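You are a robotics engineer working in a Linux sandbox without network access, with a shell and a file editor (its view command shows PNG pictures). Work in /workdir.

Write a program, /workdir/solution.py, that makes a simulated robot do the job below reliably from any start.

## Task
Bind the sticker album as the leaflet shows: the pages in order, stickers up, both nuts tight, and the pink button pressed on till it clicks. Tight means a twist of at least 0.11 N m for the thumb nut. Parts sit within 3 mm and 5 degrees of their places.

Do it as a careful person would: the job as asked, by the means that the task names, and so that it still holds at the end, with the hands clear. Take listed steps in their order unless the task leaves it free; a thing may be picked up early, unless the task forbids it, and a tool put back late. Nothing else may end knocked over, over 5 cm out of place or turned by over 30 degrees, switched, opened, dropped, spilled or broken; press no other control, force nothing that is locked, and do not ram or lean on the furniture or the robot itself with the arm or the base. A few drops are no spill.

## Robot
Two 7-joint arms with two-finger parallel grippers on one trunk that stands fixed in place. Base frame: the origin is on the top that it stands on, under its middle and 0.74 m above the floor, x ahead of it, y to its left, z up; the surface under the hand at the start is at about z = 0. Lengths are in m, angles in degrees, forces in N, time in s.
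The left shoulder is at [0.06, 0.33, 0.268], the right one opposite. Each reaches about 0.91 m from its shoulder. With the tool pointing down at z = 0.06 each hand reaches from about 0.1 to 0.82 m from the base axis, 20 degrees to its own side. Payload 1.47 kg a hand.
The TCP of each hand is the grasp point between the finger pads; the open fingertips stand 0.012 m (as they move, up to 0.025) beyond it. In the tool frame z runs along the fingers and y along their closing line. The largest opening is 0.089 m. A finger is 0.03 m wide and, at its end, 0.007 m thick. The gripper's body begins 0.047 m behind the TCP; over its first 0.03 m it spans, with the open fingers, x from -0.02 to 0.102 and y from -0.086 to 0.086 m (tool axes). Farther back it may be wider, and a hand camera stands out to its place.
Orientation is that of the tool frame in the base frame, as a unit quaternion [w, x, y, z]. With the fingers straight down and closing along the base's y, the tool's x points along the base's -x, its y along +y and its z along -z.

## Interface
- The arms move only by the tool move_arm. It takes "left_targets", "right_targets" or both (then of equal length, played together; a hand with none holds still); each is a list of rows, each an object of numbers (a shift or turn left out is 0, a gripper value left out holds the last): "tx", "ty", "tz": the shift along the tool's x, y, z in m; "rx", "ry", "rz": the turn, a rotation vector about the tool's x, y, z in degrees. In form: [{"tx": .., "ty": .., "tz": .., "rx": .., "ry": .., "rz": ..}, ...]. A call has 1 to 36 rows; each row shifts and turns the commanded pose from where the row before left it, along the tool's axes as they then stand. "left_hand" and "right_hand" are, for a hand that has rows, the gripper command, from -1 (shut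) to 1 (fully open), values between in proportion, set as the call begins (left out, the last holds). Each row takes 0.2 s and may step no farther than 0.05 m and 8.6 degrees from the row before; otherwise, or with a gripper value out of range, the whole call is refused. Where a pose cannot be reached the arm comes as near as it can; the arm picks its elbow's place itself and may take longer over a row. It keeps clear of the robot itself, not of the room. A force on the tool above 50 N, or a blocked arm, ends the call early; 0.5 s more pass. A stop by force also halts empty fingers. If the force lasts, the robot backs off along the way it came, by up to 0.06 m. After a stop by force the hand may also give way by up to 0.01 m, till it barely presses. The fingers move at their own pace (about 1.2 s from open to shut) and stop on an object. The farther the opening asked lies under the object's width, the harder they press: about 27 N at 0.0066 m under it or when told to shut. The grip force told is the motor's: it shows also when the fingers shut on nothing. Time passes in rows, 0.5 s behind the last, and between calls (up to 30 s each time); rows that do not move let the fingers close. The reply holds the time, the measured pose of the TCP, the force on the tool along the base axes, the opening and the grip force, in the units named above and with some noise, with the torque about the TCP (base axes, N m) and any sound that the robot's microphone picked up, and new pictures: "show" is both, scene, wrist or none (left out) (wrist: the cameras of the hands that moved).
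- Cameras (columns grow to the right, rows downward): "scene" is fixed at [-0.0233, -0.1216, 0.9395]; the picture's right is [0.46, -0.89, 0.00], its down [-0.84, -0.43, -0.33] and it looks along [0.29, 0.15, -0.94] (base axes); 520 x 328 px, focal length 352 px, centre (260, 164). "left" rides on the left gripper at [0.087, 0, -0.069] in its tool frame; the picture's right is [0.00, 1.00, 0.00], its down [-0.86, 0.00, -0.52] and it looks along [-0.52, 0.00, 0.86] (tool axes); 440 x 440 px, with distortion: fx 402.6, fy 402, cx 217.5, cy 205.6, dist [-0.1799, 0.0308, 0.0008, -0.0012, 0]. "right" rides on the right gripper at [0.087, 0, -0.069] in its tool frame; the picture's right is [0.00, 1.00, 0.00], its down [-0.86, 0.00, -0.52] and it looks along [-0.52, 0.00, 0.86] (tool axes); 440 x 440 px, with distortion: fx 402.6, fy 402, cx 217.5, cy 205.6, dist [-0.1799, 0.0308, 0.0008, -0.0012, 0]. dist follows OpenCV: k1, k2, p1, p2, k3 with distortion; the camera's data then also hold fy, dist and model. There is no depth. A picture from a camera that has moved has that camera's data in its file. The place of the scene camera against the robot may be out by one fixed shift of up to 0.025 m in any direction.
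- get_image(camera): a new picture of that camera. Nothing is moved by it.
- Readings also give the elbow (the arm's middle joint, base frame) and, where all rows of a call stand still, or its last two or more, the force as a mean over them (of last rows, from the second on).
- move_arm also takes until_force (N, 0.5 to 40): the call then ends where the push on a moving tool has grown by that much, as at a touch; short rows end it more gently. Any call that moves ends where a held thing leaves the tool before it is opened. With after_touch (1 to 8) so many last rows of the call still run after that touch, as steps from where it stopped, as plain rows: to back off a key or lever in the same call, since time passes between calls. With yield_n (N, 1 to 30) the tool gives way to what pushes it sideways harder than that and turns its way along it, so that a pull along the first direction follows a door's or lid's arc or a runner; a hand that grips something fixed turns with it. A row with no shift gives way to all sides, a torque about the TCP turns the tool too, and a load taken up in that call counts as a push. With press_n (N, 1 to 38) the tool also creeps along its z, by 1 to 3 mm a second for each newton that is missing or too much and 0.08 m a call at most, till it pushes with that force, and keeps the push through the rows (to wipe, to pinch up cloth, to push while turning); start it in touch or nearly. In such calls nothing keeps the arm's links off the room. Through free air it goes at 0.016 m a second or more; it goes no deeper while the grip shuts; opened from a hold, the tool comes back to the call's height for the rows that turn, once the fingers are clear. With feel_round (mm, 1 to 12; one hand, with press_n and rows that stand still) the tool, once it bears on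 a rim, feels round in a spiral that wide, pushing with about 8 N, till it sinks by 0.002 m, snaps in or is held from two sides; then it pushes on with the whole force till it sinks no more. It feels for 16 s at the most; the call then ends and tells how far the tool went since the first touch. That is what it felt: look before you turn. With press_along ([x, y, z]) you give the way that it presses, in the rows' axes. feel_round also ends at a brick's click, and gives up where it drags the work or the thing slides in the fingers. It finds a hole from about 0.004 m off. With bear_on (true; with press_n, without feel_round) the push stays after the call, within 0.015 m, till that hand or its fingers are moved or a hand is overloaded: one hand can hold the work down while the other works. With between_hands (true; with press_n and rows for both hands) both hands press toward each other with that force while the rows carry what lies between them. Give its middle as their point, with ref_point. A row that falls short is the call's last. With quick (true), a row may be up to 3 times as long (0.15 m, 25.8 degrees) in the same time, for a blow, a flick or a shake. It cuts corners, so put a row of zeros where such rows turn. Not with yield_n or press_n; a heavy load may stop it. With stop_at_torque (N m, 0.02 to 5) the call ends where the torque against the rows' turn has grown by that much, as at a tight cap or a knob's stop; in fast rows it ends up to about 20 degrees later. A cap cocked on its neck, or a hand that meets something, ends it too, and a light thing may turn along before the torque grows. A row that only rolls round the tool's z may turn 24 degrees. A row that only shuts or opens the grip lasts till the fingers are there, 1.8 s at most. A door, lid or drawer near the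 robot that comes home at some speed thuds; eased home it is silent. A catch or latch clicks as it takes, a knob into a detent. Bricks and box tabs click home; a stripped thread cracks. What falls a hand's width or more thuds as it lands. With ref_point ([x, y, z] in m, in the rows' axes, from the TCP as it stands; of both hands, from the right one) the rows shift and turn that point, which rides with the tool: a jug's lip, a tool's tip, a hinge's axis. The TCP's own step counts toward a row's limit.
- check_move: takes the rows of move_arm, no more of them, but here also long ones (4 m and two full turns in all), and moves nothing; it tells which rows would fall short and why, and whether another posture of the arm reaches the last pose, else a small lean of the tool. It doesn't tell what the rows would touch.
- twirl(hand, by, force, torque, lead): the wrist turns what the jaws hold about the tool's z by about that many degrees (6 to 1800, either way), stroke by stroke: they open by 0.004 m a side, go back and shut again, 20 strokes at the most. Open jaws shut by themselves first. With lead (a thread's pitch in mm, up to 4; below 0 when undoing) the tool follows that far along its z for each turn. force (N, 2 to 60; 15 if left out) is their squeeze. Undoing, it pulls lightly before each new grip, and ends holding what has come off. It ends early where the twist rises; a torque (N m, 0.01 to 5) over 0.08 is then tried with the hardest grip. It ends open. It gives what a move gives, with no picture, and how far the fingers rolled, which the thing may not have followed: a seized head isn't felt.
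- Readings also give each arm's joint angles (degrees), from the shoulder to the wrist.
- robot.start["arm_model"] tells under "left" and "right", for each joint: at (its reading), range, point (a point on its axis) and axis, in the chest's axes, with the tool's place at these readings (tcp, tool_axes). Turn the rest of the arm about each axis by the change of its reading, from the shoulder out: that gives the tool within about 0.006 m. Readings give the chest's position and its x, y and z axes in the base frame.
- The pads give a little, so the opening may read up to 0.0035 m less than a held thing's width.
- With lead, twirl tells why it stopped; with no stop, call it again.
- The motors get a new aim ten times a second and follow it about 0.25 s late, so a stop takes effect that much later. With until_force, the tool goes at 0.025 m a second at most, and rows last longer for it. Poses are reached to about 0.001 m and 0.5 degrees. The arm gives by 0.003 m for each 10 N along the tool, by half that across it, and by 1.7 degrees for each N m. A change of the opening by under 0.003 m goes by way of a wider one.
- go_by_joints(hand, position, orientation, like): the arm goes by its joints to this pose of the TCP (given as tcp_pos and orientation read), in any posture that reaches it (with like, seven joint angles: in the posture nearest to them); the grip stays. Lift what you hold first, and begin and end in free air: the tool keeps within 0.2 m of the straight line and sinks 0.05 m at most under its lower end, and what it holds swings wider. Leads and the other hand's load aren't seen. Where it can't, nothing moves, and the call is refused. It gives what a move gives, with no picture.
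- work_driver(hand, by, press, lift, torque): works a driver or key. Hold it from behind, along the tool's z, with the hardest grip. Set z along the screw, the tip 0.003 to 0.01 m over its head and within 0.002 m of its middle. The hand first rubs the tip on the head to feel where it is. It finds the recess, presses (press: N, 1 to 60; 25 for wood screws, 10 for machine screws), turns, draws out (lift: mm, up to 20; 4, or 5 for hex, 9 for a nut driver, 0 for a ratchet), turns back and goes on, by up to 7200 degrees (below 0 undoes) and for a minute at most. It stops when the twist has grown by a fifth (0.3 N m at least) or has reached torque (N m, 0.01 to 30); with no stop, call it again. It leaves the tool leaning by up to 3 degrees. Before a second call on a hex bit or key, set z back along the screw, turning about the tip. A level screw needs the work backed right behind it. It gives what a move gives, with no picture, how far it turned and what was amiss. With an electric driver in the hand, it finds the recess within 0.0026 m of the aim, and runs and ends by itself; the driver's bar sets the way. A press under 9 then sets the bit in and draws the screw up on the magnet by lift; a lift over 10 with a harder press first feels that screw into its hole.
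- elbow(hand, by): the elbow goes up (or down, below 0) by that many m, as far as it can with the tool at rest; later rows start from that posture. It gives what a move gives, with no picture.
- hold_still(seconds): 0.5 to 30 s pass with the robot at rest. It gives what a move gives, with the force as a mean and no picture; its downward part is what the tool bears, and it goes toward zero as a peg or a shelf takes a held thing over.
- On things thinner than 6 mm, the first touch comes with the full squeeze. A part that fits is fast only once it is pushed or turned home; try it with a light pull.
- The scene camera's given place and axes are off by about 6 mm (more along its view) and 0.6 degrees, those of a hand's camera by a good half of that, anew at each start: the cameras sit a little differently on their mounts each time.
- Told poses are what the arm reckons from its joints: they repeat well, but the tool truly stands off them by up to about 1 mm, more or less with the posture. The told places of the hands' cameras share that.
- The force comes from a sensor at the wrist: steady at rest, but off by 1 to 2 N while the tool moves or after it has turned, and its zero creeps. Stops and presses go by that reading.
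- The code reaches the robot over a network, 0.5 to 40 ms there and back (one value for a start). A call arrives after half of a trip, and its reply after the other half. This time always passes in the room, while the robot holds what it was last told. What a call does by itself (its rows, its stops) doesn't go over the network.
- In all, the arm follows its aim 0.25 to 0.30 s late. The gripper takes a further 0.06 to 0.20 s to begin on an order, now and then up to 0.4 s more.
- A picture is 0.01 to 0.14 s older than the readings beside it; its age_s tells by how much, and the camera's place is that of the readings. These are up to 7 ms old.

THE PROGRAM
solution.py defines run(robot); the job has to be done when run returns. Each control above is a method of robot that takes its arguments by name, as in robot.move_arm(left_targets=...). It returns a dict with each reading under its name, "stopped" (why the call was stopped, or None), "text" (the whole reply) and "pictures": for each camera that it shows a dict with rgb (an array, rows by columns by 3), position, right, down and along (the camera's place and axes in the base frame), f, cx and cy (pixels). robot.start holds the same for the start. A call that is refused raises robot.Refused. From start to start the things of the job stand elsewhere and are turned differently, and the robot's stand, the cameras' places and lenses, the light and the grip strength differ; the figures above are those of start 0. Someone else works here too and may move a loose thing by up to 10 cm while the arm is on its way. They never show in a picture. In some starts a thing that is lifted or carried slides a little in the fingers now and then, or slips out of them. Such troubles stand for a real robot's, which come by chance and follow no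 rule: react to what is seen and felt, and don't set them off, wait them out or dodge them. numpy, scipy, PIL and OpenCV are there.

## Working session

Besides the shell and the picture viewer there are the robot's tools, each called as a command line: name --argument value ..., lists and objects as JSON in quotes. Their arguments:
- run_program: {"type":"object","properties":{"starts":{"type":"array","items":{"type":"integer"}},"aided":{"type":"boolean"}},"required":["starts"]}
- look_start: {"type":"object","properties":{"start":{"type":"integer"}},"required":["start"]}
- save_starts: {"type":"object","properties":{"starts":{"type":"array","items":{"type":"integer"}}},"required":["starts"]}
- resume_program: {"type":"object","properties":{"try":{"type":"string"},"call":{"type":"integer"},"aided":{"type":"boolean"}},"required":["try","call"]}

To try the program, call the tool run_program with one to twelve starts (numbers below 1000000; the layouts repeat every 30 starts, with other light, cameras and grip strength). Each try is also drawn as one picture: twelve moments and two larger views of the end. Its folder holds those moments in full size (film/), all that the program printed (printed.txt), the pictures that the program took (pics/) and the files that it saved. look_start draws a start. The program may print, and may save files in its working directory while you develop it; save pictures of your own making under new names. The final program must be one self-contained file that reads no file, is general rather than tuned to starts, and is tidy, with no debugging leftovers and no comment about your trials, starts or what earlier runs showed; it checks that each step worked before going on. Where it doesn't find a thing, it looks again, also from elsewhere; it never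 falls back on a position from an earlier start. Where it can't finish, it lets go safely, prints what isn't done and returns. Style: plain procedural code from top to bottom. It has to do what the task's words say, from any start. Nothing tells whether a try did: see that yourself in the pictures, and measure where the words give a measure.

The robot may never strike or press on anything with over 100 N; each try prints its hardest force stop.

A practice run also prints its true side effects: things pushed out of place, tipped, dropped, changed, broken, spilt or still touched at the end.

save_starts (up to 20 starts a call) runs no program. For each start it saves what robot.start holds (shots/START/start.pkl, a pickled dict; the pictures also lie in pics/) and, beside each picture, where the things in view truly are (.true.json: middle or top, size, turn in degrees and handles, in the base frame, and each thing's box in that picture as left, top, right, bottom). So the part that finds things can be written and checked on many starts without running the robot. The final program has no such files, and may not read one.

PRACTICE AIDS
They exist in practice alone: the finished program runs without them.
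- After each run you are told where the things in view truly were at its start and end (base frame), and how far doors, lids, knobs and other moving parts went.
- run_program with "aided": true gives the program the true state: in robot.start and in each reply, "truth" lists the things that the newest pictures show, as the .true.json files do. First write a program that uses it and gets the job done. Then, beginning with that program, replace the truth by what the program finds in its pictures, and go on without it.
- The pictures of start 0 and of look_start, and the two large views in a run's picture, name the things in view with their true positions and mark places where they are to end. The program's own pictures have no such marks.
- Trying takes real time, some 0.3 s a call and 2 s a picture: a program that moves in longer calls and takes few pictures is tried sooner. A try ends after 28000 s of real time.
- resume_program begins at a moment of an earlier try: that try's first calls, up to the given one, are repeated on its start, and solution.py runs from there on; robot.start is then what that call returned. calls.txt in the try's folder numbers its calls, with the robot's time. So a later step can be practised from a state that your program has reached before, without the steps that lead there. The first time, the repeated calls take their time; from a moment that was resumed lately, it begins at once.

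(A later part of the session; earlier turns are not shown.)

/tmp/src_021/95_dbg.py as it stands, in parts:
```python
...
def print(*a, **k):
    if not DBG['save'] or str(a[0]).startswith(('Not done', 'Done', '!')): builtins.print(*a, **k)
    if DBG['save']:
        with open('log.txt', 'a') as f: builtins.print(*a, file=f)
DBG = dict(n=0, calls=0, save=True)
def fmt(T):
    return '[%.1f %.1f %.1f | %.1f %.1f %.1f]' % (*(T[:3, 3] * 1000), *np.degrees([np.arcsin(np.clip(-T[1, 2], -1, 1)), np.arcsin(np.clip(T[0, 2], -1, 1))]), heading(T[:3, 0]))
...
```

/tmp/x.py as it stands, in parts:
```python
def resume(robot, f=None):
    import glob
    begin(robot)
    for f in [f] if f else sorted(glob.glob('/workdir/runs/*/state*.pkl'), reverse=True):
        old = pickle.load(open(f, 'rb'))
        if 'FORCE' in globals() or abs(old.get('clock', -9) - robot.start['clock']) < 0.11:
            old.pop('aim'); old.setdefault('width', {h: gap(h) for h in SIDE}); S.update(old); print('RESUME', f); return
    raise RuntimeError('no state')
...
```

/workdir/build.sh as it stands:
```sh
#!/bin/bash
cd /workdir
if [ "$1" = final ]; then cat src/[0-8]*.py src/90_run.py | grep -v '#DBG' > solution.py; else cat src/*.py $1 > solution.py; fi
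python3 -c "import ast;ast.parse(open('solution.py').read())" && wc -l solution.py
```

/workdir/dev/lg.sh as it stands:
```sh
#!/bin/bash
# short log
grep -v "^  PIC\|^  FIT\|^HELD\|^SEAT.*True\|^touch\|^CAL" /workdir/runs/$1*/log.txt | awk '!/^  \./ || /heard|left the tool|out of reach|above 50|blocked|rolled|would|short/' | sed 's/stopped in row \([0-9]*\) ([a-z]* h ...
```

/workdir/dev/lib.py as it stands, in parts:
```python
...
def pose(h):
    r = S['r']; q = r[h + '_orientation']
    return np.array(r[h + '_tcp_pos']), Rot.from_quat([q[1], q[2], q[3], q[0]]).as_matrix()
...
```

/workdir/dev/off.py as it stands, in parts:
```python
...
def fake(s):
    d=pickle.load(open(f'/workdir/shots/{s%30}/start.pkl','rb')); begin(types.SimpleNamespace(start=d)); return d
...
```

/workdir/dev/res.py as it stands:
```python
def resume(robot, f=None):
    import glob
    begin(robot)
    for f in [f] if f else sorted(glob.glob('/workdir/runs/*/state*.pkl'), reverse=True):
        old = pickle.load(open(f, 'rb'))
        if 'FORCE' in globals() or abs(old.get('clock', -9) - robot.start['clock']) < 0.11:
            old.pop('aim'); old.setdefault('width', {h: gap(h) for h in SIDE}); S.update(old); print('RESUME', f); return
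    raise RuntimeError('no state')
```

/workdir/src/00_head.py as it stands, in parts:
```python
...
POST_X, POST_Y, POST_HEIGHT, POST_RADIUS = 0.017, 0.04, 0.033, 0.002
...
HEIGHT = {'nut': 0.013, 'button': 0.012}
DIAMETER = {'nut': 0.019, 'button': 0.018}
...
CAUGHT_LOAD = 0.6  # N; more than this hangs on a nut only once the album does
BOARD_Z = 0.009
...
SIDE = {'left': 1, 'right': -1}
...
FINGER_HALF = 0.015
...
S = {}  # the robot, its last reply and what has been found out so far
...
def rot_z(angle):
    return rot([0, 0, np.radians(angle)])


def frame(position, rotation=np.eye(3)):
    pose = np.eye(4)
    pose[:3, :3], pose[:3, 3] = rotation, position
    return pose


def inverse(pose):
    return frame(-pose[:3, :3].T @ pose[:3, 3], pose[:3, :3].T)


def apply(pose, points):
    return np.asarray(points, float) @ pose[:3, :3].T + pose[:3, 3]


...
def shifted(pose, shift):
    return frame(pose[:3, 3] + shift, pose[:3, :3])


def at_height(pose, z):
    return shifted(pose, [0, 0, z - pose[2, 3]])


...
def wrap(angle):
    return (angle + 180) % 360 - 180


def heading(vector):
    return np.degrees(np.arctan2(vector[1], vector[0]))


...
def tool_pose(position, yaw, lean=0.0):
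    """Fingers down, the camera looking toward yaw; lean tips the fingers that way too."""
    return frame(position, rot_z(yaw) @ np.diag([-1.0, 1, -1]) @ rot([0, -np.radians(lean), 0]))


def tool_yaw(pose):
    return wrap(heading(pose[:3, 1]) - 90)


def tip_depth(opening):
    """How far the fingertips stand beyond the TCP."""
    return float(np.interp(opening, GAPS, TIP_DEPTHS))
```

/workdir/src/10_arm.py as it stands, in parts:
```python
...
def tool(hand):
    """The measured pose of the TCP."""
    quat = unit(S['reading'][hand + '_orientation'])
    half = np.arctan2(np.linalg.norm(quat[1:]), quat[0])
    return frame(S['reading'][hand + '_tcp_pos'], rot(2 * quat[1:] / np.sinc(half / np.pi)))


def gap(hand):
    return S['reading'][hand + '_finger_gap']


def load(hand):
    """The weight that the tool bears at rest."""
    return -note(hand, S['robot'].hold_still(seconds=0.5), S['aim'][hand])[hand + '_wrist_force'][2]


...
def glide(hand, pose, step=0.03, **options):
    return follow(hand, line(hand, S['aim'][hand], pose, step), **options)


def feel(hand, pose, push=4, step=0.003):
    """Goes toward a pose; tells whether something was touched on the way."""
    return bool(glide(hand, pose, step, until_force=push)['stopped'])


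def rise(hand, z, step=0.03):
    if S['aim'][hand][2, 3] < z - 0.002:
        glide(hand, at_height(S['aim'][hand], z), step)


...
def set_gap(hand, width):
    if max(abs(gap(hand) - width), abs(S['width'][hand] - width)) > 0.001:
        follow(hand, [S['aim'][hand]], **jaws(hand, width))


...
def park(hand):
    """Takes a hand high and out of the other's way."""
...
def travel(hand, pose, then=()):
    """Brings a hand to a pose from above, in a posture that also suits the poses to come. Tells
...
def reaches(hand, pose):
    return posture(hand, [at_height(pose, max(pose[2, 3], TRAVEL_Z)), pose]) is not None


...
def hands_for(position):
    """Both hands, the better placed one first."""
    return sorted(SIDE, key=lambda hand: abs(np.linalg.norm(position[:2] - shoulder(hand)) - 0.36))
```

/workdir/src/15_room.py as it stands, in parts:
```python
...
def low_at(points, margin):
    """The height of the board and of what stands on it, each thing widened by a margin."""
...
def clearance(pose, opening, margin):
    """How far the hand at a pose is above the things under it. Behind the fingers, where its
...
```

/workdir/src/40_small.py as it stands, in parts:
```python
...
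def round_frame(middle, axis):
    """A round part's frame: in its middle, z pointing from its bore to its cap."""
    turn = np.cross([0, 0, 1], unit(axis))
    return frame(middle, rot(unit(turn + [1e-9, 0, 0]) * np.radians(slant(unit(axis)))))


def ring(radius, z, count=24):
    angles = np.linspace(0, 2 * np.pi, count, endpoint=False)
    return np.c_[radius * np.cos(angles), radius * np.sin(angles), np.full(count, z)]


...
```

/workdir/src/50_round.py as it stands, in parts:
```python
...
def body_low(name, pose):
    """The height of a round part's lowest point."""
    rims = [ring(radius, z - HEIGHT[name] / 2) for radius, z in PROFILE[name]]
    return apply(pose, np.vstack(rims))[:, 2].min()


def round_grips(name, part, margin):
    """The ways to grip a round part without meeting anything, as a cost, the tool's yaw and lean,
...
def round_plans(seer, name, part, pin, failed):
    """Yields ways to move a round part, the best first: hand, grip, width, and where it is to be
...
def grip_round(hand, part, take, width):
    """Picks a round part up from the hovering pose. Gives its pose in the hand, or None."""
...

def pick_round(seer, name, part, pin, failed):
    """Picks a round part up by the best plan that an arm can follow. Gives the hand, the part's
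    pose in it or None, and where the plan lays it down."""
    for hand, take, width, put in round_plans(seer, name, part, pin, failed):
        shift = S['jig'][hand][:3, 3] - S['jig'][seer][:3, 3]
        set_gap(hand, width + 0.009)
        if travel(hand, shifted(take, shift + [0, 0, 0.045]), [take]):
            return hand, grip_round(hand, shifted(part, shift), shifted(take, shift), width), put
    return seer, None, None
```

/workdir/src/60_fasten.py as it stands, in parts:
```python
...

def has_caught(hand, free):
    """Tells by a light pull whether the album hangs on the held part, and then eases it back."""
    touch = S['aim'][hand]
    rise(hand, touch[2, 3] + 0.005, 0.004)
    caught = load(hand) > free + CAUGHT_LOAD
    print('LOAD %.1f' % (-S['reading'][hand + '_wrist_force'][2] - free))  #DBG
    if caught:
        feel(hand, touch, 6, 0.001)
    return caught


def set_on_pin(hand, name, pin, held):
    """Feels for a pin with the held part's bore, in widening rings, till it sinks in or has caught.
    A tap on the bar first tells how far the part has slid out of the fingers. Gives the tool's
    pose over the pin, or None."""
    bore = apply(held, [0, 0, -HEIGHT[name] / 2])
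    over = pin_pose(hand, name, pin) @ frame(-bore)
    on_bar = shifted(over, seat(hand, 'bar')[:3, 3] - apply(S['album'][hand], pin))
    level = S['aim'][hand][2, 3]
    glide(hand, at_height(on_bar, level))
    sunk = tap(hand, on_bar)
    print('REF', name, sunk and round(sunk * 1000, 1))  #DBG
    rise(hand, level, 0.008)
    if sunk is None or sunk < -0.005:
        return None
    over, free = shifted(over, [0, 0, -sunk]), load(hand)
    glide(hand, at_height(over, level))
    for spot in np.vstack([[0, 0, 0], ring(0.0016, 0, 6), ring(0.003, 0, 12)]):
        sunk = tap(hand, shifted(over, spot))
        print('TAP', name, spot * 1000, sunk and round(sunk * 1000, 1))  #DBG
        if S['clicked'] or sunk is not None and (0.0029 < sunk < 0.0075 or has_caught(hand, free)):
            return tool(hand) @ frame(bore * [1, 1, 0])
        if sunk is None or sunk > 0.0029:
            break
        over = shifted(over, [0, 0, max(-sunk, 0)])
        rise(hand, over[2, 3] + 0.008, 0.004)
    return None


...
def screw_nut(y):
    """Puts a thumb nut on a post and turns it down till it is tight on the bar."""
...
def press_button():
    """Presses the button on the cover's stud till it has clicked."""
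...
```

```bash
cd /workdir && grep -n "twirl\|hold_still" runs/040_start600/calls.txt | tr '\n' ';'; echo; awk 'NR>=255 && NR<=372{printf "%s:%s:%s ", $1,$2,substr($4,1,2)}' runs/040_start600/calls.txt; echo; ls runs/040_start600/pics | grep png | tr '\n' ' '; cat dev/off.py dev/t11.py; cat runs/040_start600/pics/$(ls runs/040_start600/pics | grep json | tail -1)
```

```text
253:253 353.4 s hold_still;264:264 415.2 s twirl;271:271 470.3 s twirl;273:273 522.0 s twirl;279:279 540.2 s twirl;
255:355.1:mo 256:355.9:mo 257:356.7:mo 258:357.4:mo 259:358.2:mo 260:359.0:mo 261:362.8:mo 262:363.9:mo 263:364.7:mo 264:415.2:tw 265:416.0:mo 266:416.8:mo 267:417.5:mo 268:418.3:mo 269:419.1:mo 270:419.9:mo 271:470.3:tw 272:471.0:mo 273:522.0:tw 274:522.8:mo 275:523.6:mo 276:524.4:mo 277:525.1:mo 278:525.9:mo 279:540.2:tw 280:541.3:mo 281:542.7:mo 282:544.1:mo 283:547.9:mo 284:548.7:mo 285:550.7:mo 286:551.6:mo 287:553.3:go 288:554.5:mo 289:555.2:mo 290:556.5:mo 291:557.8:go 292:559.0:mo 293:559.7:mo 294:561.0:mo 295:562.6:go 296:563.8:mo 297:564.5:mo 298:565.8:mo 299:568.3:go 300:569.5:mo 301:570.2:mo 302:574.0:mo 303:575.2:mo 304:576.8:go 305:577.9:mo 306:579.1:mo 307:579.9:mo 308:580.7:mo 309:581.4:mo 310:583.8:mo 311:585.2:mo 312:586.3:mo 313:587.3:mo 314:589.6:mo 315:591.2:mo 316:593.2:mo 317:594.1:mo 318:595.6:go 319:596.8:mo 320:597.5:mo 321:598.8:mo 322:600.5:go 323:601.3:mo 324:603.8:go 325:605.0:mo 326:606.5:mo 327:607.8:mo 328:609.4:go 329:610.6:mo 330:611.4:mo 331:612.6:mo 332:615.1:go 333:616.3:mo 334:617.0:mo 335:618.7:mo 336:620.4:go 337:621.5:mo 338:622.3:mo 339:623.5:mo 340:625.2:go 341:626.3:mo 342:627.1:mo 343:628.3:mo 344:630.9:go 345:632.0:mo 346:632.8:mo 347:634.5:mo 348:636.1:go 349:637.3:mo 350:638.1:mo 351:639.3:mo 352:640.9:go 353:642.1:mo 354:642.9:mo 355:644.1:mo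 356:646.6:go 357:647.8:mo 358:648.6:mo 359:650.2:mo 360:651.9:go 361:653.0:mo 362:653.8:mo 363:655.0:mo 364:656.7:go 365:657.8:mo 366:658.6:mo 367:659.8:mo 368:662.4:go 369:663.5:mo 370:664.3:mo 371:665.9:mo 372:667.6:go 
000_left.png 000_right.png 000_scene.png 003_left.png 006_left.png 008_left.png 011_left.png 013_left.png 016_left.png 026_right.png 029_right.png 032_right.png 034_right.png 037_right.png 048_right.png 057_right.png 073_right.png 081_left.png 089_left.png 100_left.png 105_left.png 113_left.png 124_left.png 130_right.png 138_right.png 148_right.png 153_right.png 161_right.png 174_right.png 189_right.png 195_left.png 202_left.png 212_left.png 216_left.png 224_left.png 236_left.png 240_left.png 248_left.png 262_left.png 266_left.png 270_left.png 275_left.png 332_left.png 336_left.png 340_left.png 344_left.png 364_left.png 367_left.png 370_left.png 375_left.png 379_left.png 383_left.png 387_left.png 391_left.png 395_left.png 399_left.png 404_left.png 408_left.png 412_left.png 416_left.png 420_left.png 424_left.png 429_left.png 433_left.png 437_left.png 441_left.png 445_left.png 449_left.png 453_left.png 458_left.png 462_left.png 466_left.png 470_left.png 474_left.png 478_left.png 482_left.png 486_left.png 491_left.png 495_left.png 499_left.png 503_left.png 507_left.png 511_left.png 515_left.png 520_left.png 524_left.png 528_left.png 532_left.png 536_left.png 540_left.png 544_left.png 548_left.png 553_left.png import sys,pickle,types,json,glob; sys.path.insert(0,'/workdir')
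import numpy as np, cv2
from PIL import Image
src=''.join(open(f).read() for f in sorted(glob.glob('/workdir/src/*.py')))
exec(src); DBG['save']=False
def fake(s):
    d=pickle.load(open(f'/workdir/shots/{s%30}/start.pkl','rb')); begin(types.SimpleNamespace(start=d)); return d
def getpic(run,n):
    p=pickle.load(open(glob.glob(f'/workdir/runs/{run}*/p{n:03d}.pkl')[0],'rb'))
    S.update({k:v for k,v in p.pop('S').items() if v is not None})
    return prepare(p,p['hand'],p['tool'],p['gap'])
exec(open('/workdir/dev/off.py').read())
import time, io, contextlib
for s,mid,p in ((18,(0.322,0.111),(0.0775,0.2345)),(19,(0.322,0.061),(0.078,-0.048)),(19,(0.322,0.061),(0.224,0.211)),(5,(0.372,0.111),(0.093,0.217)),(15,(0.322,0.061),(0.09,0.223)),(19,(0.322,0.061),(0.0775,-0.2345)),(19,(0.322,0.061),(0.09,0.0))):
    fake(s); S['middle']=np.r_[mid,0.0127]; S['album']=dict.fromkeys(SIDE,frame(S['middle'])); S['stack']=0.024
    S['home']={i:frame(S['middle']+[x,y,0]) for i,(x,y) in enumerate([(x,y) for x in (-.097,.003,.103) for y in (-.225,.225)]+[(.11,0),(-.115,0)])}
    p=np.r_[p,0.0065]; p[2]+=floor_at(p); t0=time.time()
    print(s,p*1000,{hd:[(round(tool_yaw(v)),round(np.linalg.norm(v[:2,3]-p[:2])*1000)) for v in close_views(hd,p)] for hd in hands_for(p)})
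    seer=next(hd for hd in hands_for(p) if len(list(close_views(hd,p)))>1)
    g=round_plans(seer,'nut',round_frame(p,[0,0,1]),[POST_X,POST_Y,POST_HEIGHT],[])
    for _ in range(3): next(g,None)
    print('   %.1fs'%(time.time()-t0))
{"position": [0.3748, 0.0613, 0.1531], "right": [-0.9743, -0.2254, 0.0003], "down": [-0.1931, 0.8348, 0.5157], "along": [-0.1166, 0.5024, -0.8568], "f": 402.6, "cx": 217.5, "cy": 205.6, "fy": 402.0, "dist": [-0.1799, 0.0308, 0.0008, -0.0012, 0], "model": "radial", "age_s": 0.027}
```

```bash
cd /workdir && python3 -c "
from PIL import Image
fs=['340','364','370','375','379','383','387','391']
im=Image.new('RGB',(1320,660))
for i,f in enumerate(fs): im.paste(Image.open(f'runs/040_start600/pics/{f}_left.png').resize((330,330)),(330*(i%4),330*(i//4)))
im.save('out/a.png')"
```

```text
(no output)
```

View /workdir/out/a.png

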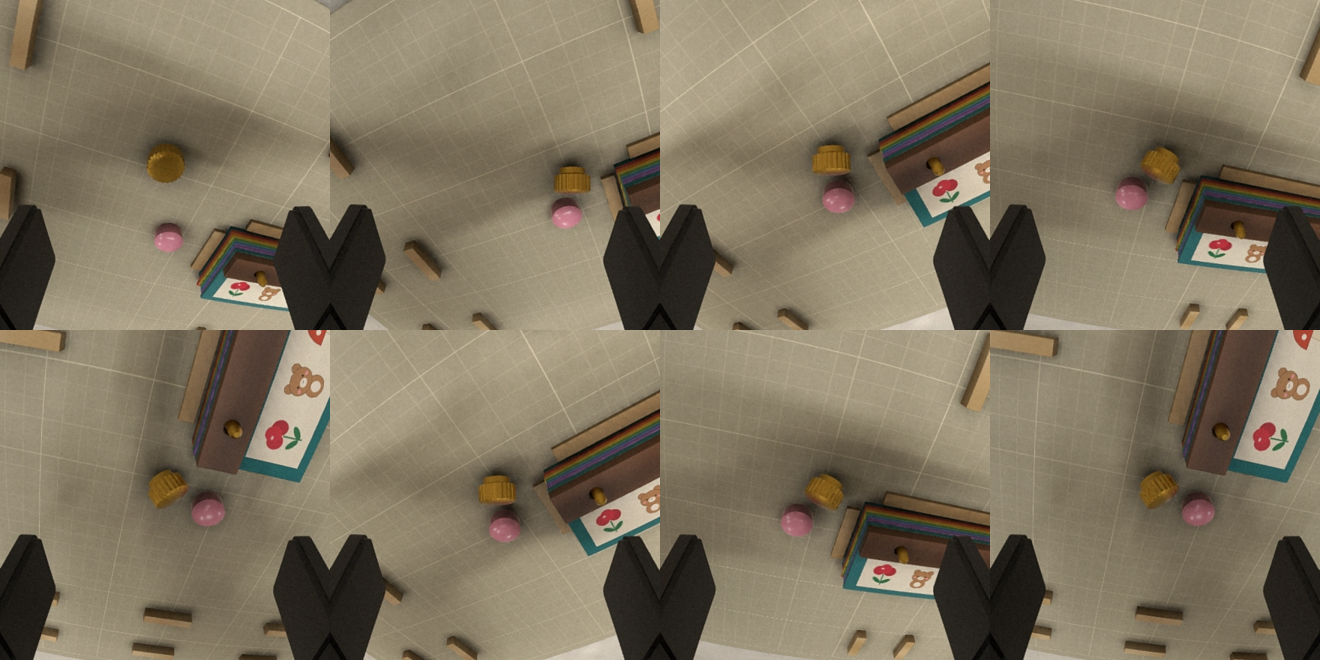

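```bash
cd /workdir && cat > dev/t12.py <<'EOF'
exec(open('/workdir/dev/off.py').read())
import time
fake(0); S['middle']=np.r_[0.322,0.061,0.0127]; S['album']=dict.fromkeys(SIDE,frame(S['middle'])); S['stack']=0.024
S['home']={i:frame(S['middle']+[x,y,0]) for i,(x,y) in enumerate([(x,y) for x in (-.097,.003,.103) for y in (-.225,.225)]+[(.11,0),(-.115,0)])}
S['fixed']=[np.r_[0.339,0.021,0.043]]
S['others']=[np.r_[0.328,0.156,0.015]]
for hd in (-20,-10,0,10,20,160,170,180):
    part=round_frame([0.354,0.145,0.0184],rot_z(hd)[:,0])
    t=time.time(); print(hd,[len(list(round_grips('nut',part,m))) for m in (0.001,0.004)],time.time()-t)
rng=np.random.default_rng(0); n=0; bad=[]
while n<300:
    p=S['middle']+rng.uniform(-1,1,3)*[0.14,0.27,0]; kind=rng.choice(3,p=[.6,.25,.15])
    S['others']=[np.r_[p[:2]+rng.uniform(-.06,.06,2),0.015]] if rng.random()<.4 else []
    p[2]=BOARD_Z+(0.0094 if kind==0 else 0.0065)
    if low_at(ring(0.008,0,12)+p,0.0).max()>BOARD_Z+1e-4: continue
    part=round_frame(p,[rot_z(rng.uniform(0,360))[:,0],[0,0,1],[0,0,-1]][kind]); n+=1
    if next(round_grips('nut',part,0.001),None) is None:
        bad.append((part,list(S['others']))); print(kind,((p-S['middle'])*1000).round(),round(heading(part[:3,2])),[((o-p)*1000).round() for o in S['others']])
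print(len(bad)/n); pickle.dump(bad,open('/tmp/bad.pkl','wb'))
EOF
time python3 dev/t12.py
```

```text
-20 [0, 0] 0.8587641716003418
-10 [0, 0] 0.8244574069976807
0 [9, 0] 0.8289175033569336
10 [6, 0] 0.8046970367431641
20 [6, 2] 0.9186882972717285
160 [0, 0] 0.8283088207244873
170 [0, 0] 0.7824649810791016
180 [9, 0] 0.7839260101318359
1 [-66. 244.   3.] 0 [array([-14., -22.,  -1.])]
0.0033333333333333335
real	0m13.608s
user	0m13.545s
sys	0m0.106s
```

```bash
cd /workdir && cat > dev/t13.py <<'EOF'
exec(open('/workdir/dev/off.py').read())
import time
fake(0); S['middle']=np.r_[0.322,0.061,0.0127]; S['album']=dict.fromkeys(SIDE,frame(S['middle'])); S['stack']=0.024
S['home']={i:frame(S['middle']+[x,y,0]) for i,(x,y) in enumerate([(x,y) for x in (-.097,.003,.103) for y in (-.225,.225)]+[(.11,0),(-.115,0)])}
S['fixed']=[np.r_[0.339,0.021,0.043]]
def any_grips(name, part, margin):
    axis, middle = part[:3, 2], part[:3, 3]
    for yaw in wrap(heading(axis) + np.arange(0, 360, 15)):
        skew = abs(axis @ rot_z(yaw)[:, 1])
        width = DIAMETER[name]*np.sqrt(max(0,1-skew**2)) + 0.7*HEIGHT[name]*skew
        tip = tip_depth(width)
        for lean in (0, 15, -15, 25, -25, 40, -40):
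            for offset in (0, -0.004, 0.004, -0.009, 0.009):
                take = tool_pose(middle, yaw, lean) @ frame([-offset, 0, 0.008 - tip])
                take = shifted(take, [0, 0, max(0, 0.001 - clearance(take, width + 0.009, margin))])
                x, _, z = apply(inverse(take), middle + np.outer([-0.004, 0, 0.004], axis)).T
                cover = np.clip(np.minimum(tip - z, FINGER_HALF - np.abs(x)), -0.002, 0.005).mean()
                if cover > 0.0015: yield round(yaw), lean, offset, round(skew,2)
S['others']=[np.r_[0.328,0.156,0.015]]
print(list(any_grips('nut',round_frame([0.354,0.145,0.0184],rot_z(-20)[:,0]),0.001)))
rng=np.random.default_rng(0); n=0; bad=0; worse=0
while n<300:
    p=S['middle']+rng.uniform(-1,1,3)*[0.08,0.11,0]; kind=rng.choice(3,p=[.6,.25,.15])
    S['others']=[]
    o=np.r_[p[:2]+rng.uniform(-.04,.04,2),0.015]
    if low_at(ring(0.008,0,12)+o,0.0).max()>BOARD_Z+1e-4: continue
    S['others']=[o] if rng.random()<.5 else []
    p[2]=BOARD_Z+(0.0094 if kind==0 else 0.0065)
    if low_at(ring(0.008,0,12)+p,0.0).max()>BOARD_Z+1e-4: continue
    part=round_frame(p,[rot_z(rng.uniform(0,360))[:,0],[0,0,1],[0,0,-1]][kind]); n+=1
    if next(round_grips('nut',part,0.001),None) is None:
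        g=next(any_grips('nut',part,0.001),None); bad+=1; worse+=g is None
        print(kind,((p-S['middle'])*1000).round(),round(heading(part[:3,2])),[((o-p)*1000).round() for o in S['others']],g)
print(bad/n,worse/n)
EOF
time python3 dev/t13.py
```

```text
[(10, 0, 0.009, np.float64(0.5)), (25, 15, 0.009, np.float64(0.71)), (25, 25, 0.009, np.float64(0.71)), (-170, 0, -0.009, np.float64(0.5)), (-155, -15, -0.009, np.float64(0.71)), (-155, -25, -0.009, np.float64(0.71)), (-155, -40, -0.009, np.float64(0.71)), (-140, -40, -0.009, np.float64(0.87))]
0 [46. 23.  6.] 27 [array([ 0., 25., -3.])] None
0 [ -4. -81.   6.] -14 [array([-21., -16.,  -3.])] None
1 [ 47. -37.   3.] 0 [array([ -2., -28.,  -1.])] None
2 [ 44. -39.   3.] -90 [array([ 8., 33., -1.])] None
0 [-48. -18.   6.] 138 [] (168, 0, 0.009, np.float64(0.5))
0 [  2. -83.   6.] 169 [array([ 18., -11.,  -3.])] None
0 [-49. -54.   6.] -120 [array([-26., -16.,  -3.])] (0, -40, -0.004, np.float64(0.87))
0 [-45.  34.   6.] -48 [] (-3, 0, -0.009, np.float64(0.71))
0.02666666666666667 0.016666666666666666
real	0m15.554s
user	0m15.670s
sys	0m0.056s
```

```bash
cd /workdir && cat dev/ed.py && python3 - <<'EOF'
import re
p='/workdir/src/50_round.py'; s=open(p).read()
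old=s[s.index('def pick_round('):]
new='''def drag_ways(name, part):
    """Yields strokes of the shut fingertips over a round part's top, those that lead into the open
    first, as the hand and the tool's first and last pose."""
    middle, low = part[:3, 3], body_low(name, part)

    def crowding(way):
        path = middle + np.outer(np.linspace(0.2, 1, 5), way)
        return sum(np.sum(low_at(path, margin) > low + 0.002) / margin
                   for margin in (0.005, 0.01, 0.025))

    for way, turn, hand in product(sorted(ring(0.04, 0), key=crowding), (0, 180, 45, -45, 90, -90),
                                   hands_for(middle)):
        first = tool_pose(middle + [0, 0, middle[2] - low + tip_depth(0)], heading(way) + turn)
        last = shifted(first, way)
        if all(clearance(pose, 0, 0.001) > 0.001 and reaches(hand, pose) for pose in (first, last)):
            yield hand, first, last


def drag_clear(name, part):
    """Presses lightly on a round part that leaves the fingers no room, and draws it out."""
    for hand, first, last in drag_ways(name, part):
        print('DRAG', hand, fmt(first), fmt(last))  #DBG
        set_gap(hand, 0)
        if travel(hand, shifted(first, [0, 0, 0.03]), [first, last]):
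            if feel(hand, shifted(first, [0, 0, -0.005]), 3, 0.002):
                glide(hand, shifted(S['aim'][hand], [0, 0, -0.0012]))
                feel(hand, at_height(last, S['aim'][hand][2, 3]), 8)
            rise(hand, 0.09, 0.01)
            return


def pick_round(seer, name, part, pin, failed):
    """Picks a round part up by the best plan that an arm can follow; with no plan it is only drawn
    clear. Gives the hand, the part's pose in it or None, and where the plan lays it down."""
    for hand, take, width, put in round_plans(seer, name, part, pin, failed):
        shift = S['jig'][hand][:3, 3] - S['jig'][seer][:3, 3]
        set_gap(hand, width + 0.009)
        if travel(hand, shifted(take, shift + [0, 0, 0.045]), [take]):
            return hand, grip_round(hand, shifted(part, shift), shifted(take, shift), width), put
    drag_clear(name, part)
    return seer, None, None
'''
open(p,'w').write(s.replace(old,new))
p='/workdir/src/60_fasten.py'; s=open(p).read()
old=s[s.index('def has_caught('):s.index('def set_on_pin(')]
new='''def has_caught(hand, free):
    """Tells whether the album hangs on the held part, as it is or after a lift too small to take
    the album out of its jig. If so, it is set down again."""
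    touch = S['aim'][hand]
    for lift in (0, 0.003):
        rise(hand, touch[2, 3] + lift, 0.002)
        caught = load(hand) > free + CAUGHT_LOAD
        print('LOAD %.1f' % (-S['reading'][hand + '_wrist_force'][2] - free))  #DBG
        if caught:
            feel(hand, shifted(touch, [0, 0, -0.006]), 6, 0.001)
            return True
    return False


'''
open(p,'w').write(s.replace(old,new))
EOF
cat > dev/x11.py <<'EOF'
FORCE = 1
def run(robot):
    resume(robot, '/workdir/runs/041_start600/statenut-40.pkl')
    S['width'] = {h: gap(h) for h in SIDE}; S['others'] = []
    _find = find_round
    first = [1]
    def fr(name, places):
        if first and first.pop(): places = [np.array([0.354, 0.145, 0.016])]
        return _find(name, places)
    globals()['find_round'] = fr
    try:
        screw_nut(POST_Y)
        press_button()
        print('Done: the album is bound.')
    except Trouble as trouble:
        print('Not done:', trouble)
    for hand in SIDE:
        park(hand)
EOF
cat dev/res.py dev/x11.py > /tmp/x.py; ./build.sh /tmp/x.py
```

```text
import sys,re
def sub(f,a,b,n=1):
    p='/workdir/src/'+f; s=open(p).read()
    assert s.count(a)>=1,('missing',a[:60]); assert n==0 or s.count(a)==n,('count',s.count(a),a[:60])
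    open(p,'w').write(s.replace(a,b))
def setfn(f,name,text):
    p='/workdir/src/'+f; s=open(p).read()
    m=re.search(r'^def %s\(.*?(?=^\S|\Z)'%name,s,re.S|re.M); assert m,name
    tail=re.search(r'\n*$',m.group(0)).group(0)
    open(p,'w').write(s[:m.start()]+(text.strip('\n')+tail if text.strip() else '')+s[m.end():])
1745 solution.py
```

resume_program --try "040_start600" --call 334 --aided true

```text
start 600: the program ran to its end; ended at 1049 s after 177 calls; force stops 0; side effects: none; picture: runs/044_start600/film.png
truly, at the start (base frame, m): sticker page middle [0.322, -0.164, 0.018], turned -90.0 degrees; sticker page middle [0.422, 0.286, 0.018], turned -90.0 degrees; sticker page middle [0.222, -0.164, 0.018], turned -90.0 degrees; sticker page middle [0.222, 0.286, 0.018], turned -90.0 degrees; sticker page middle [0.422, -0.164, 0.018], turned -90.0 degrees; sticker page middle [0.322, 0.286, 0.018], turned -90.0 degrees; album cover middle [0.432, 0.061, 0.021], turned -90.0 degrees; spine bar middle [0.207, 0.061, 0.02], turned -90.0 degrees; thumb nut middle [0.382, 0.178, 0.016], turned -52.0 degrees; thumb nut middle [0.396, 0.381, 0.007], turned 34.0 degrees; press button middle [0.328, 0.156, 0.015], turned 109.0 degrees; album back middle [0.322, 0.061, 0.027], turned -90.0 degrees; cream project board middle [0.322, 0.061, 0.009], turned -90.0 degrees; sticker album leaflet middle [0.608, 0.032, 0.133], turned -88.0 degrees
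truly, at the end (base frame, m): sticker page middle [0.319, 0.06, 0.014], turned -90.0 degrees; sticker page middle [0.319, 0.06, 0.017], turned -89.0 degrees; sticker page middle [0.319, 0.061, 0.019], turned -90.0 degrees; sticker page middle [0.319, 0.06, 0.022], turned -90.0 degrees; sticker page middle [0.319, 0.06, 0.024], turned -90.0 degrees; sticker page middle [0.319, 0.06, 0.027], turned -90.0 degrees; album cover middle [0.322, 0.061, 0.031], turned -89.0 degrees; spine bar middle [0.339, 0.061, 0.034], turned -89.0 degrees; thumb nut middle [0.339, 0.101, 0.043], turned 151.0 degrees; thumb nut middle [0.34, 0.021, 0.043], turned -166.0 degrees; press button middle [0.311, 0.019, 0.037], turned -163.0 degrees; ball of twine middle [0.662, -0.45, 0.035], turned 90.0 degrees
Done: the album is bound.
```

```bash
cd /workdir && dev/lg.sh 044_start600 170 | head -40; grep "drag_clear" runs/044_start600/log.txt | cut -c1-170
```

```text
RESUME /workdir/runs/041_start600/statenut-40.pkl
ROUND nut [1, 2, 3] [354.3 145.5  18.7] tilt 46 to 153 err 0.11 cost 12.4 next ((42.3), 40) [0.1, 0.3, 0.5]
DRAG left [354.3 145.5 53.5 | -0.0 0.0 -135.0] [382.6 173.8 53.5 | -0.0 0.0 -135.0]
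ROUND nut [4, 5, 6] [365.9 159.7  18.5] tilt 92 to 106 err 0.12 cost 6.4 next ((27.1), 10) [0.8, -0.0, 1.0]
PLAN nut 4.73 left yaw -179 lean 0 put 0 held [-0.   0.  17.4] left 92
LOW [] 6
ROUND nut [7, 8, 9] [372.9 207.1  19. ] tilt 90 to 69 err 0.11 cost 11.1 next ((37.8), 5) [-0.0, 0.5, 0.0]
PLAN nut 1.62 right yaw -111 lean 0 put -65 held [-9.  -0.  17.3] left 25
LOW [] 24
  .70 728s r carry_low<put_on_pin [351.2 218.8 49.3] y150 s58 e None F [0.2, 0.5, 0.0] g18.4/23 el-0.05 J4,7=68,128 J5,6=-45,81 right hand out of reach, approached as far
  .71 729s r rise<travel [351.5 218.5 91.1] y150 s58 e None F [-0.2, 1.0, 0.2] g18.4/11 el-0.06 J4,7=69,126 J5,6=-45,83 right hand out of reach, approached as far as the 
REFUSED it found no way there; nothing moved [351.9 218.1 150.0 | 27.1 51.6 -30.2]
  .72 730s r swing<travel [351.6 218.5 90.8] y150 s58 e None F [-0.1, -0.1, -0.2] g18.4/22 el-0.06 J4,7=69,126 J5,6=-45,83 right hand out of reach, approached as far as t
  .76 741s r rise<park [352.6 217.8 90.5] y150 s58 e None F [0.1, 0.0, 0.0] g30.4/0 el-0.06 J4,7=69,126 J5,6=-45,83 right hand out of reach, approached as far as the arm 
ROUND nut [10, 11, 12] [360.2 213.6  16. ] tilt 2 to 38 err 0.09 cost -2.0 next ((11.3), 56) [1.0, 1.0, 1.0]
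PLAN nut -4.37 left yaw 165 lean 0 put None held [ 0.   0.  18.9] left 0
LOW [] 15
REF nut -1.0
TAP nut [0. 0. 0.] 4.0
  .119 852s l turn_tight<screw_nut [338.8 101.1 65.3] y90 s0 e None F [0.5, -0.2, -0.3] g28.8/0 el0.30 J4,7=151,-51 J5,6=1,32 fingers rolled: 720.0 ; strokes: 6
  .122 904s l turn_tight<screw_nut [338.5 101.3 63.6] y90 s1 e None F [0.0, -0.1, -0.8] g28.8/0 el0.30 J4,7=151,-54 J5,6=4,31 fingers rolled: 720.0 ; strokes: 6
  .125 955s l turn_tight<screw_nut [338.9 101.5 64.0] y90 s1 e None F [-0.2, -0.2, -0.5] g29.2/0 el0.30 J4,7=152,-51 J5,6=1,30 fingers rolled: 720.0 ; strokes: 6
  .128 972s l turn_tight<screw_nut [338.3 101.4 65.7] y106 s0 e None F [-0.3, -0.3, -0.4] g28.8/0 el0.30 J4,7=151,-36 J5,6=2,32 fingers rolled: 40.0 ; strokes: 2 ; stoppe
HOME 0.2 False
ROUND button [14, 15, 16] [328.5 156.1  15.3] tilt 4 to -115 err 0.09 cost -2.3 next ((12.9), 55) [1.0, 1.0, 1.0]
PLAN button -4.63 left yaw 105 lean 0 put None held [ 0.   0.  19.8] left 0
LOW [] 15
REF button 0.5
  .168 1033s l feel<tap [310.1 18.8 56.3] y180 s0 e [ 0.1 -0.5 -0. ] F [0.0, -0.4, 0.4] g17.6/23 el0.28 J4,7=143,55 J5,6=-6,32 heard: snap ; TOUCH
TAP button [0. 0. 0.] 5.0
HOME -0.4 True
Done: the album is bound.
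  .13 635s l set_gap<drag_clear [354.1 145.5 81.1] y103 s0 e [0.1 0.5 0.1] F [-0.4, -0.2, 0.5] g0.0/22 el0.32 J4,7=153,-47 J5,6=3,35 
  .16 639s l travel<drag_clear [354.8 145.2 83.2] y45 s0 e [ 0.5 -0.3 -0.3] F [-0.1, -0.3, 0.4] g0.0/22 el0.31 J4,7=153,-106 J5,6=4,35 
  .17 643s l feel<drag_clear [355.4 145.6 52.9] y45 s0 e [1.1 0.1 0. ] F [0.2, 0.1, 0.9] g0.0/22 el0.31 J4,7=154,-104 J5,6=2,29 stopped in row 18 (left hand): the force o
  .18 644s l drag_clear<pick_round [354.6 145.4 52.8] y45 s0 e [ 0.3 -0.1  1.1] F [-0.7, -0.4, 3.7] g0.0/23 el0.31 J4,7=154,-104 J5,6=2,29 
  .19 648s l feel<drag_clear [383.7 174.3 51.3] y45 s0 e [ 1.1  0.5 -0.4] F [0.1, 0.0, -0.1] g0.0/22 el0.31 J4,7=152,-110 J5,6=1,29 
  .20 649s l rise<drag_clear [382.9 174.6 89.9] y45 s0 e [ 0.3  0.8 -0.1] F [0.2, 0.2, -0.1] g0.0/22 el0.32 J4,7=150,-111 J5,6=3,37 
```

```bash
cd /workdir && cat > dev/x12.py <<'EOF'
FORCE = 1
def run(robot):
    resume(robot, '/workdir/runs/041_start606/statenut-40.pkl')
    S['width'] = dict(left=0.009, right=gap('right')); S['others'] = []
    _put = put_on_pin
    first = [1]
    def pp(name, pin):
        if first and first.pop():
            hand = 'left'
            print('! caught', has_caught(hand, 0.1))
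            pose = tool(hand)
            set_gap(hand, DIAMETER[name] + 0.009)
            return hand, tool_pose(pose[:3, 3], tool_yaw(pose))
        return _put(name, pin)
    globals()['put_on_pin'] = pp
    try:
        screw_nut(POST_Y)
        press_button()
        print('Done: the album is bound.')
    except Trouble as trouble:
        print('Not done:', trouble)
    for hand in SIDE:
        park(hand)
EOF
cat dev/res.py dev/x12.py > /tmp/x.py; ./build.sh /tmp/x.py
```

```text
1750 solution.py
```

resume_program --try "040_start606" --call 338 --aided true

```text
start 606: the program ran to its end; ended at 908 s after 96 calls; force stops 0; side effects: none; picture: runs/045_start606/film.png
truly, at the start (base frame, m): sticker page middle [0.322, -0.164, 0.018], turned -90.0 degrees; sticker page middle [0.422, 0.286, 0.018], turned -90.0 degrees; sticker page middle [0.222, -0.164, 0.018], turned -90.0 degrees; sticker page middle [0.222, 0.286, 0.018], turned -90.0 degrees; sticker page middle [0.422, -0.164, 0.018], turned -90.0 degrees; sticker page middle [0.322, 0.286, 0.018], turned -90.0 degrees; album cover middle [0.432, 0.061, 0.021], turned -90.0 degrees; spine bar middle [0.207, 0.061, 0.02], turned -90.0 degrees; thumb nut middle [0.148, 0.227, 0.007], turned -140.0 degrees; thumb nut middle [0.407, -0.039, 0.016], turned 12.0 degrees; press button middle [0.49, -0.036, 0.01], turned -16.0 degrees; album back middle [0.322, 0.061, 0.027], turned -90.0 degrees; cream project board middle [0.322, 0.061, 0.009], turned -90.0 degrees; sticker album leaflet middle [0.622, 0.051, 0.133], turned -92.0 degrees
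truly, at the end (base frame, m): sticker page middle [0.319, 0.062, 0.014], turned -90.0 degrees; sticker page middle [0.319, 0.061, 0.017], turned -90.0 degrees; sticker page middle [0.319, 0.061, 0.019], turned -90.0 degrees; sticker page middle [0.319, 0.062, 0.022], turned -90.0 degrees; sticker page middle [0.319, 0.062, 0.024], turned -90.0 degrees; sticker page middle [0.319, 0.062, 0.027], turned -90.0 degrees; album cover middle [0.323, 0.061, 0.031], turned -91.0 degrees; spine bar middle [0.339, 0.061, 0.034], turned -90.0 degrees; thumb nut middle [0.34, 0.102, 0.043], turned -157.0 degrees; thumb nut middle [0.339, 0.022, 0.043], turned 31.0 degrees; press button middle [0.31, 0.019, 0.037], turned -34.0 degrees; ball of twine middle [0.662, -0.45, 0.035], turned 90.0 degrees
! caught True
Done: the album is bound.
```

```bash
cd /workdir && ./build.sh
```

```text
1719 solution.py
```

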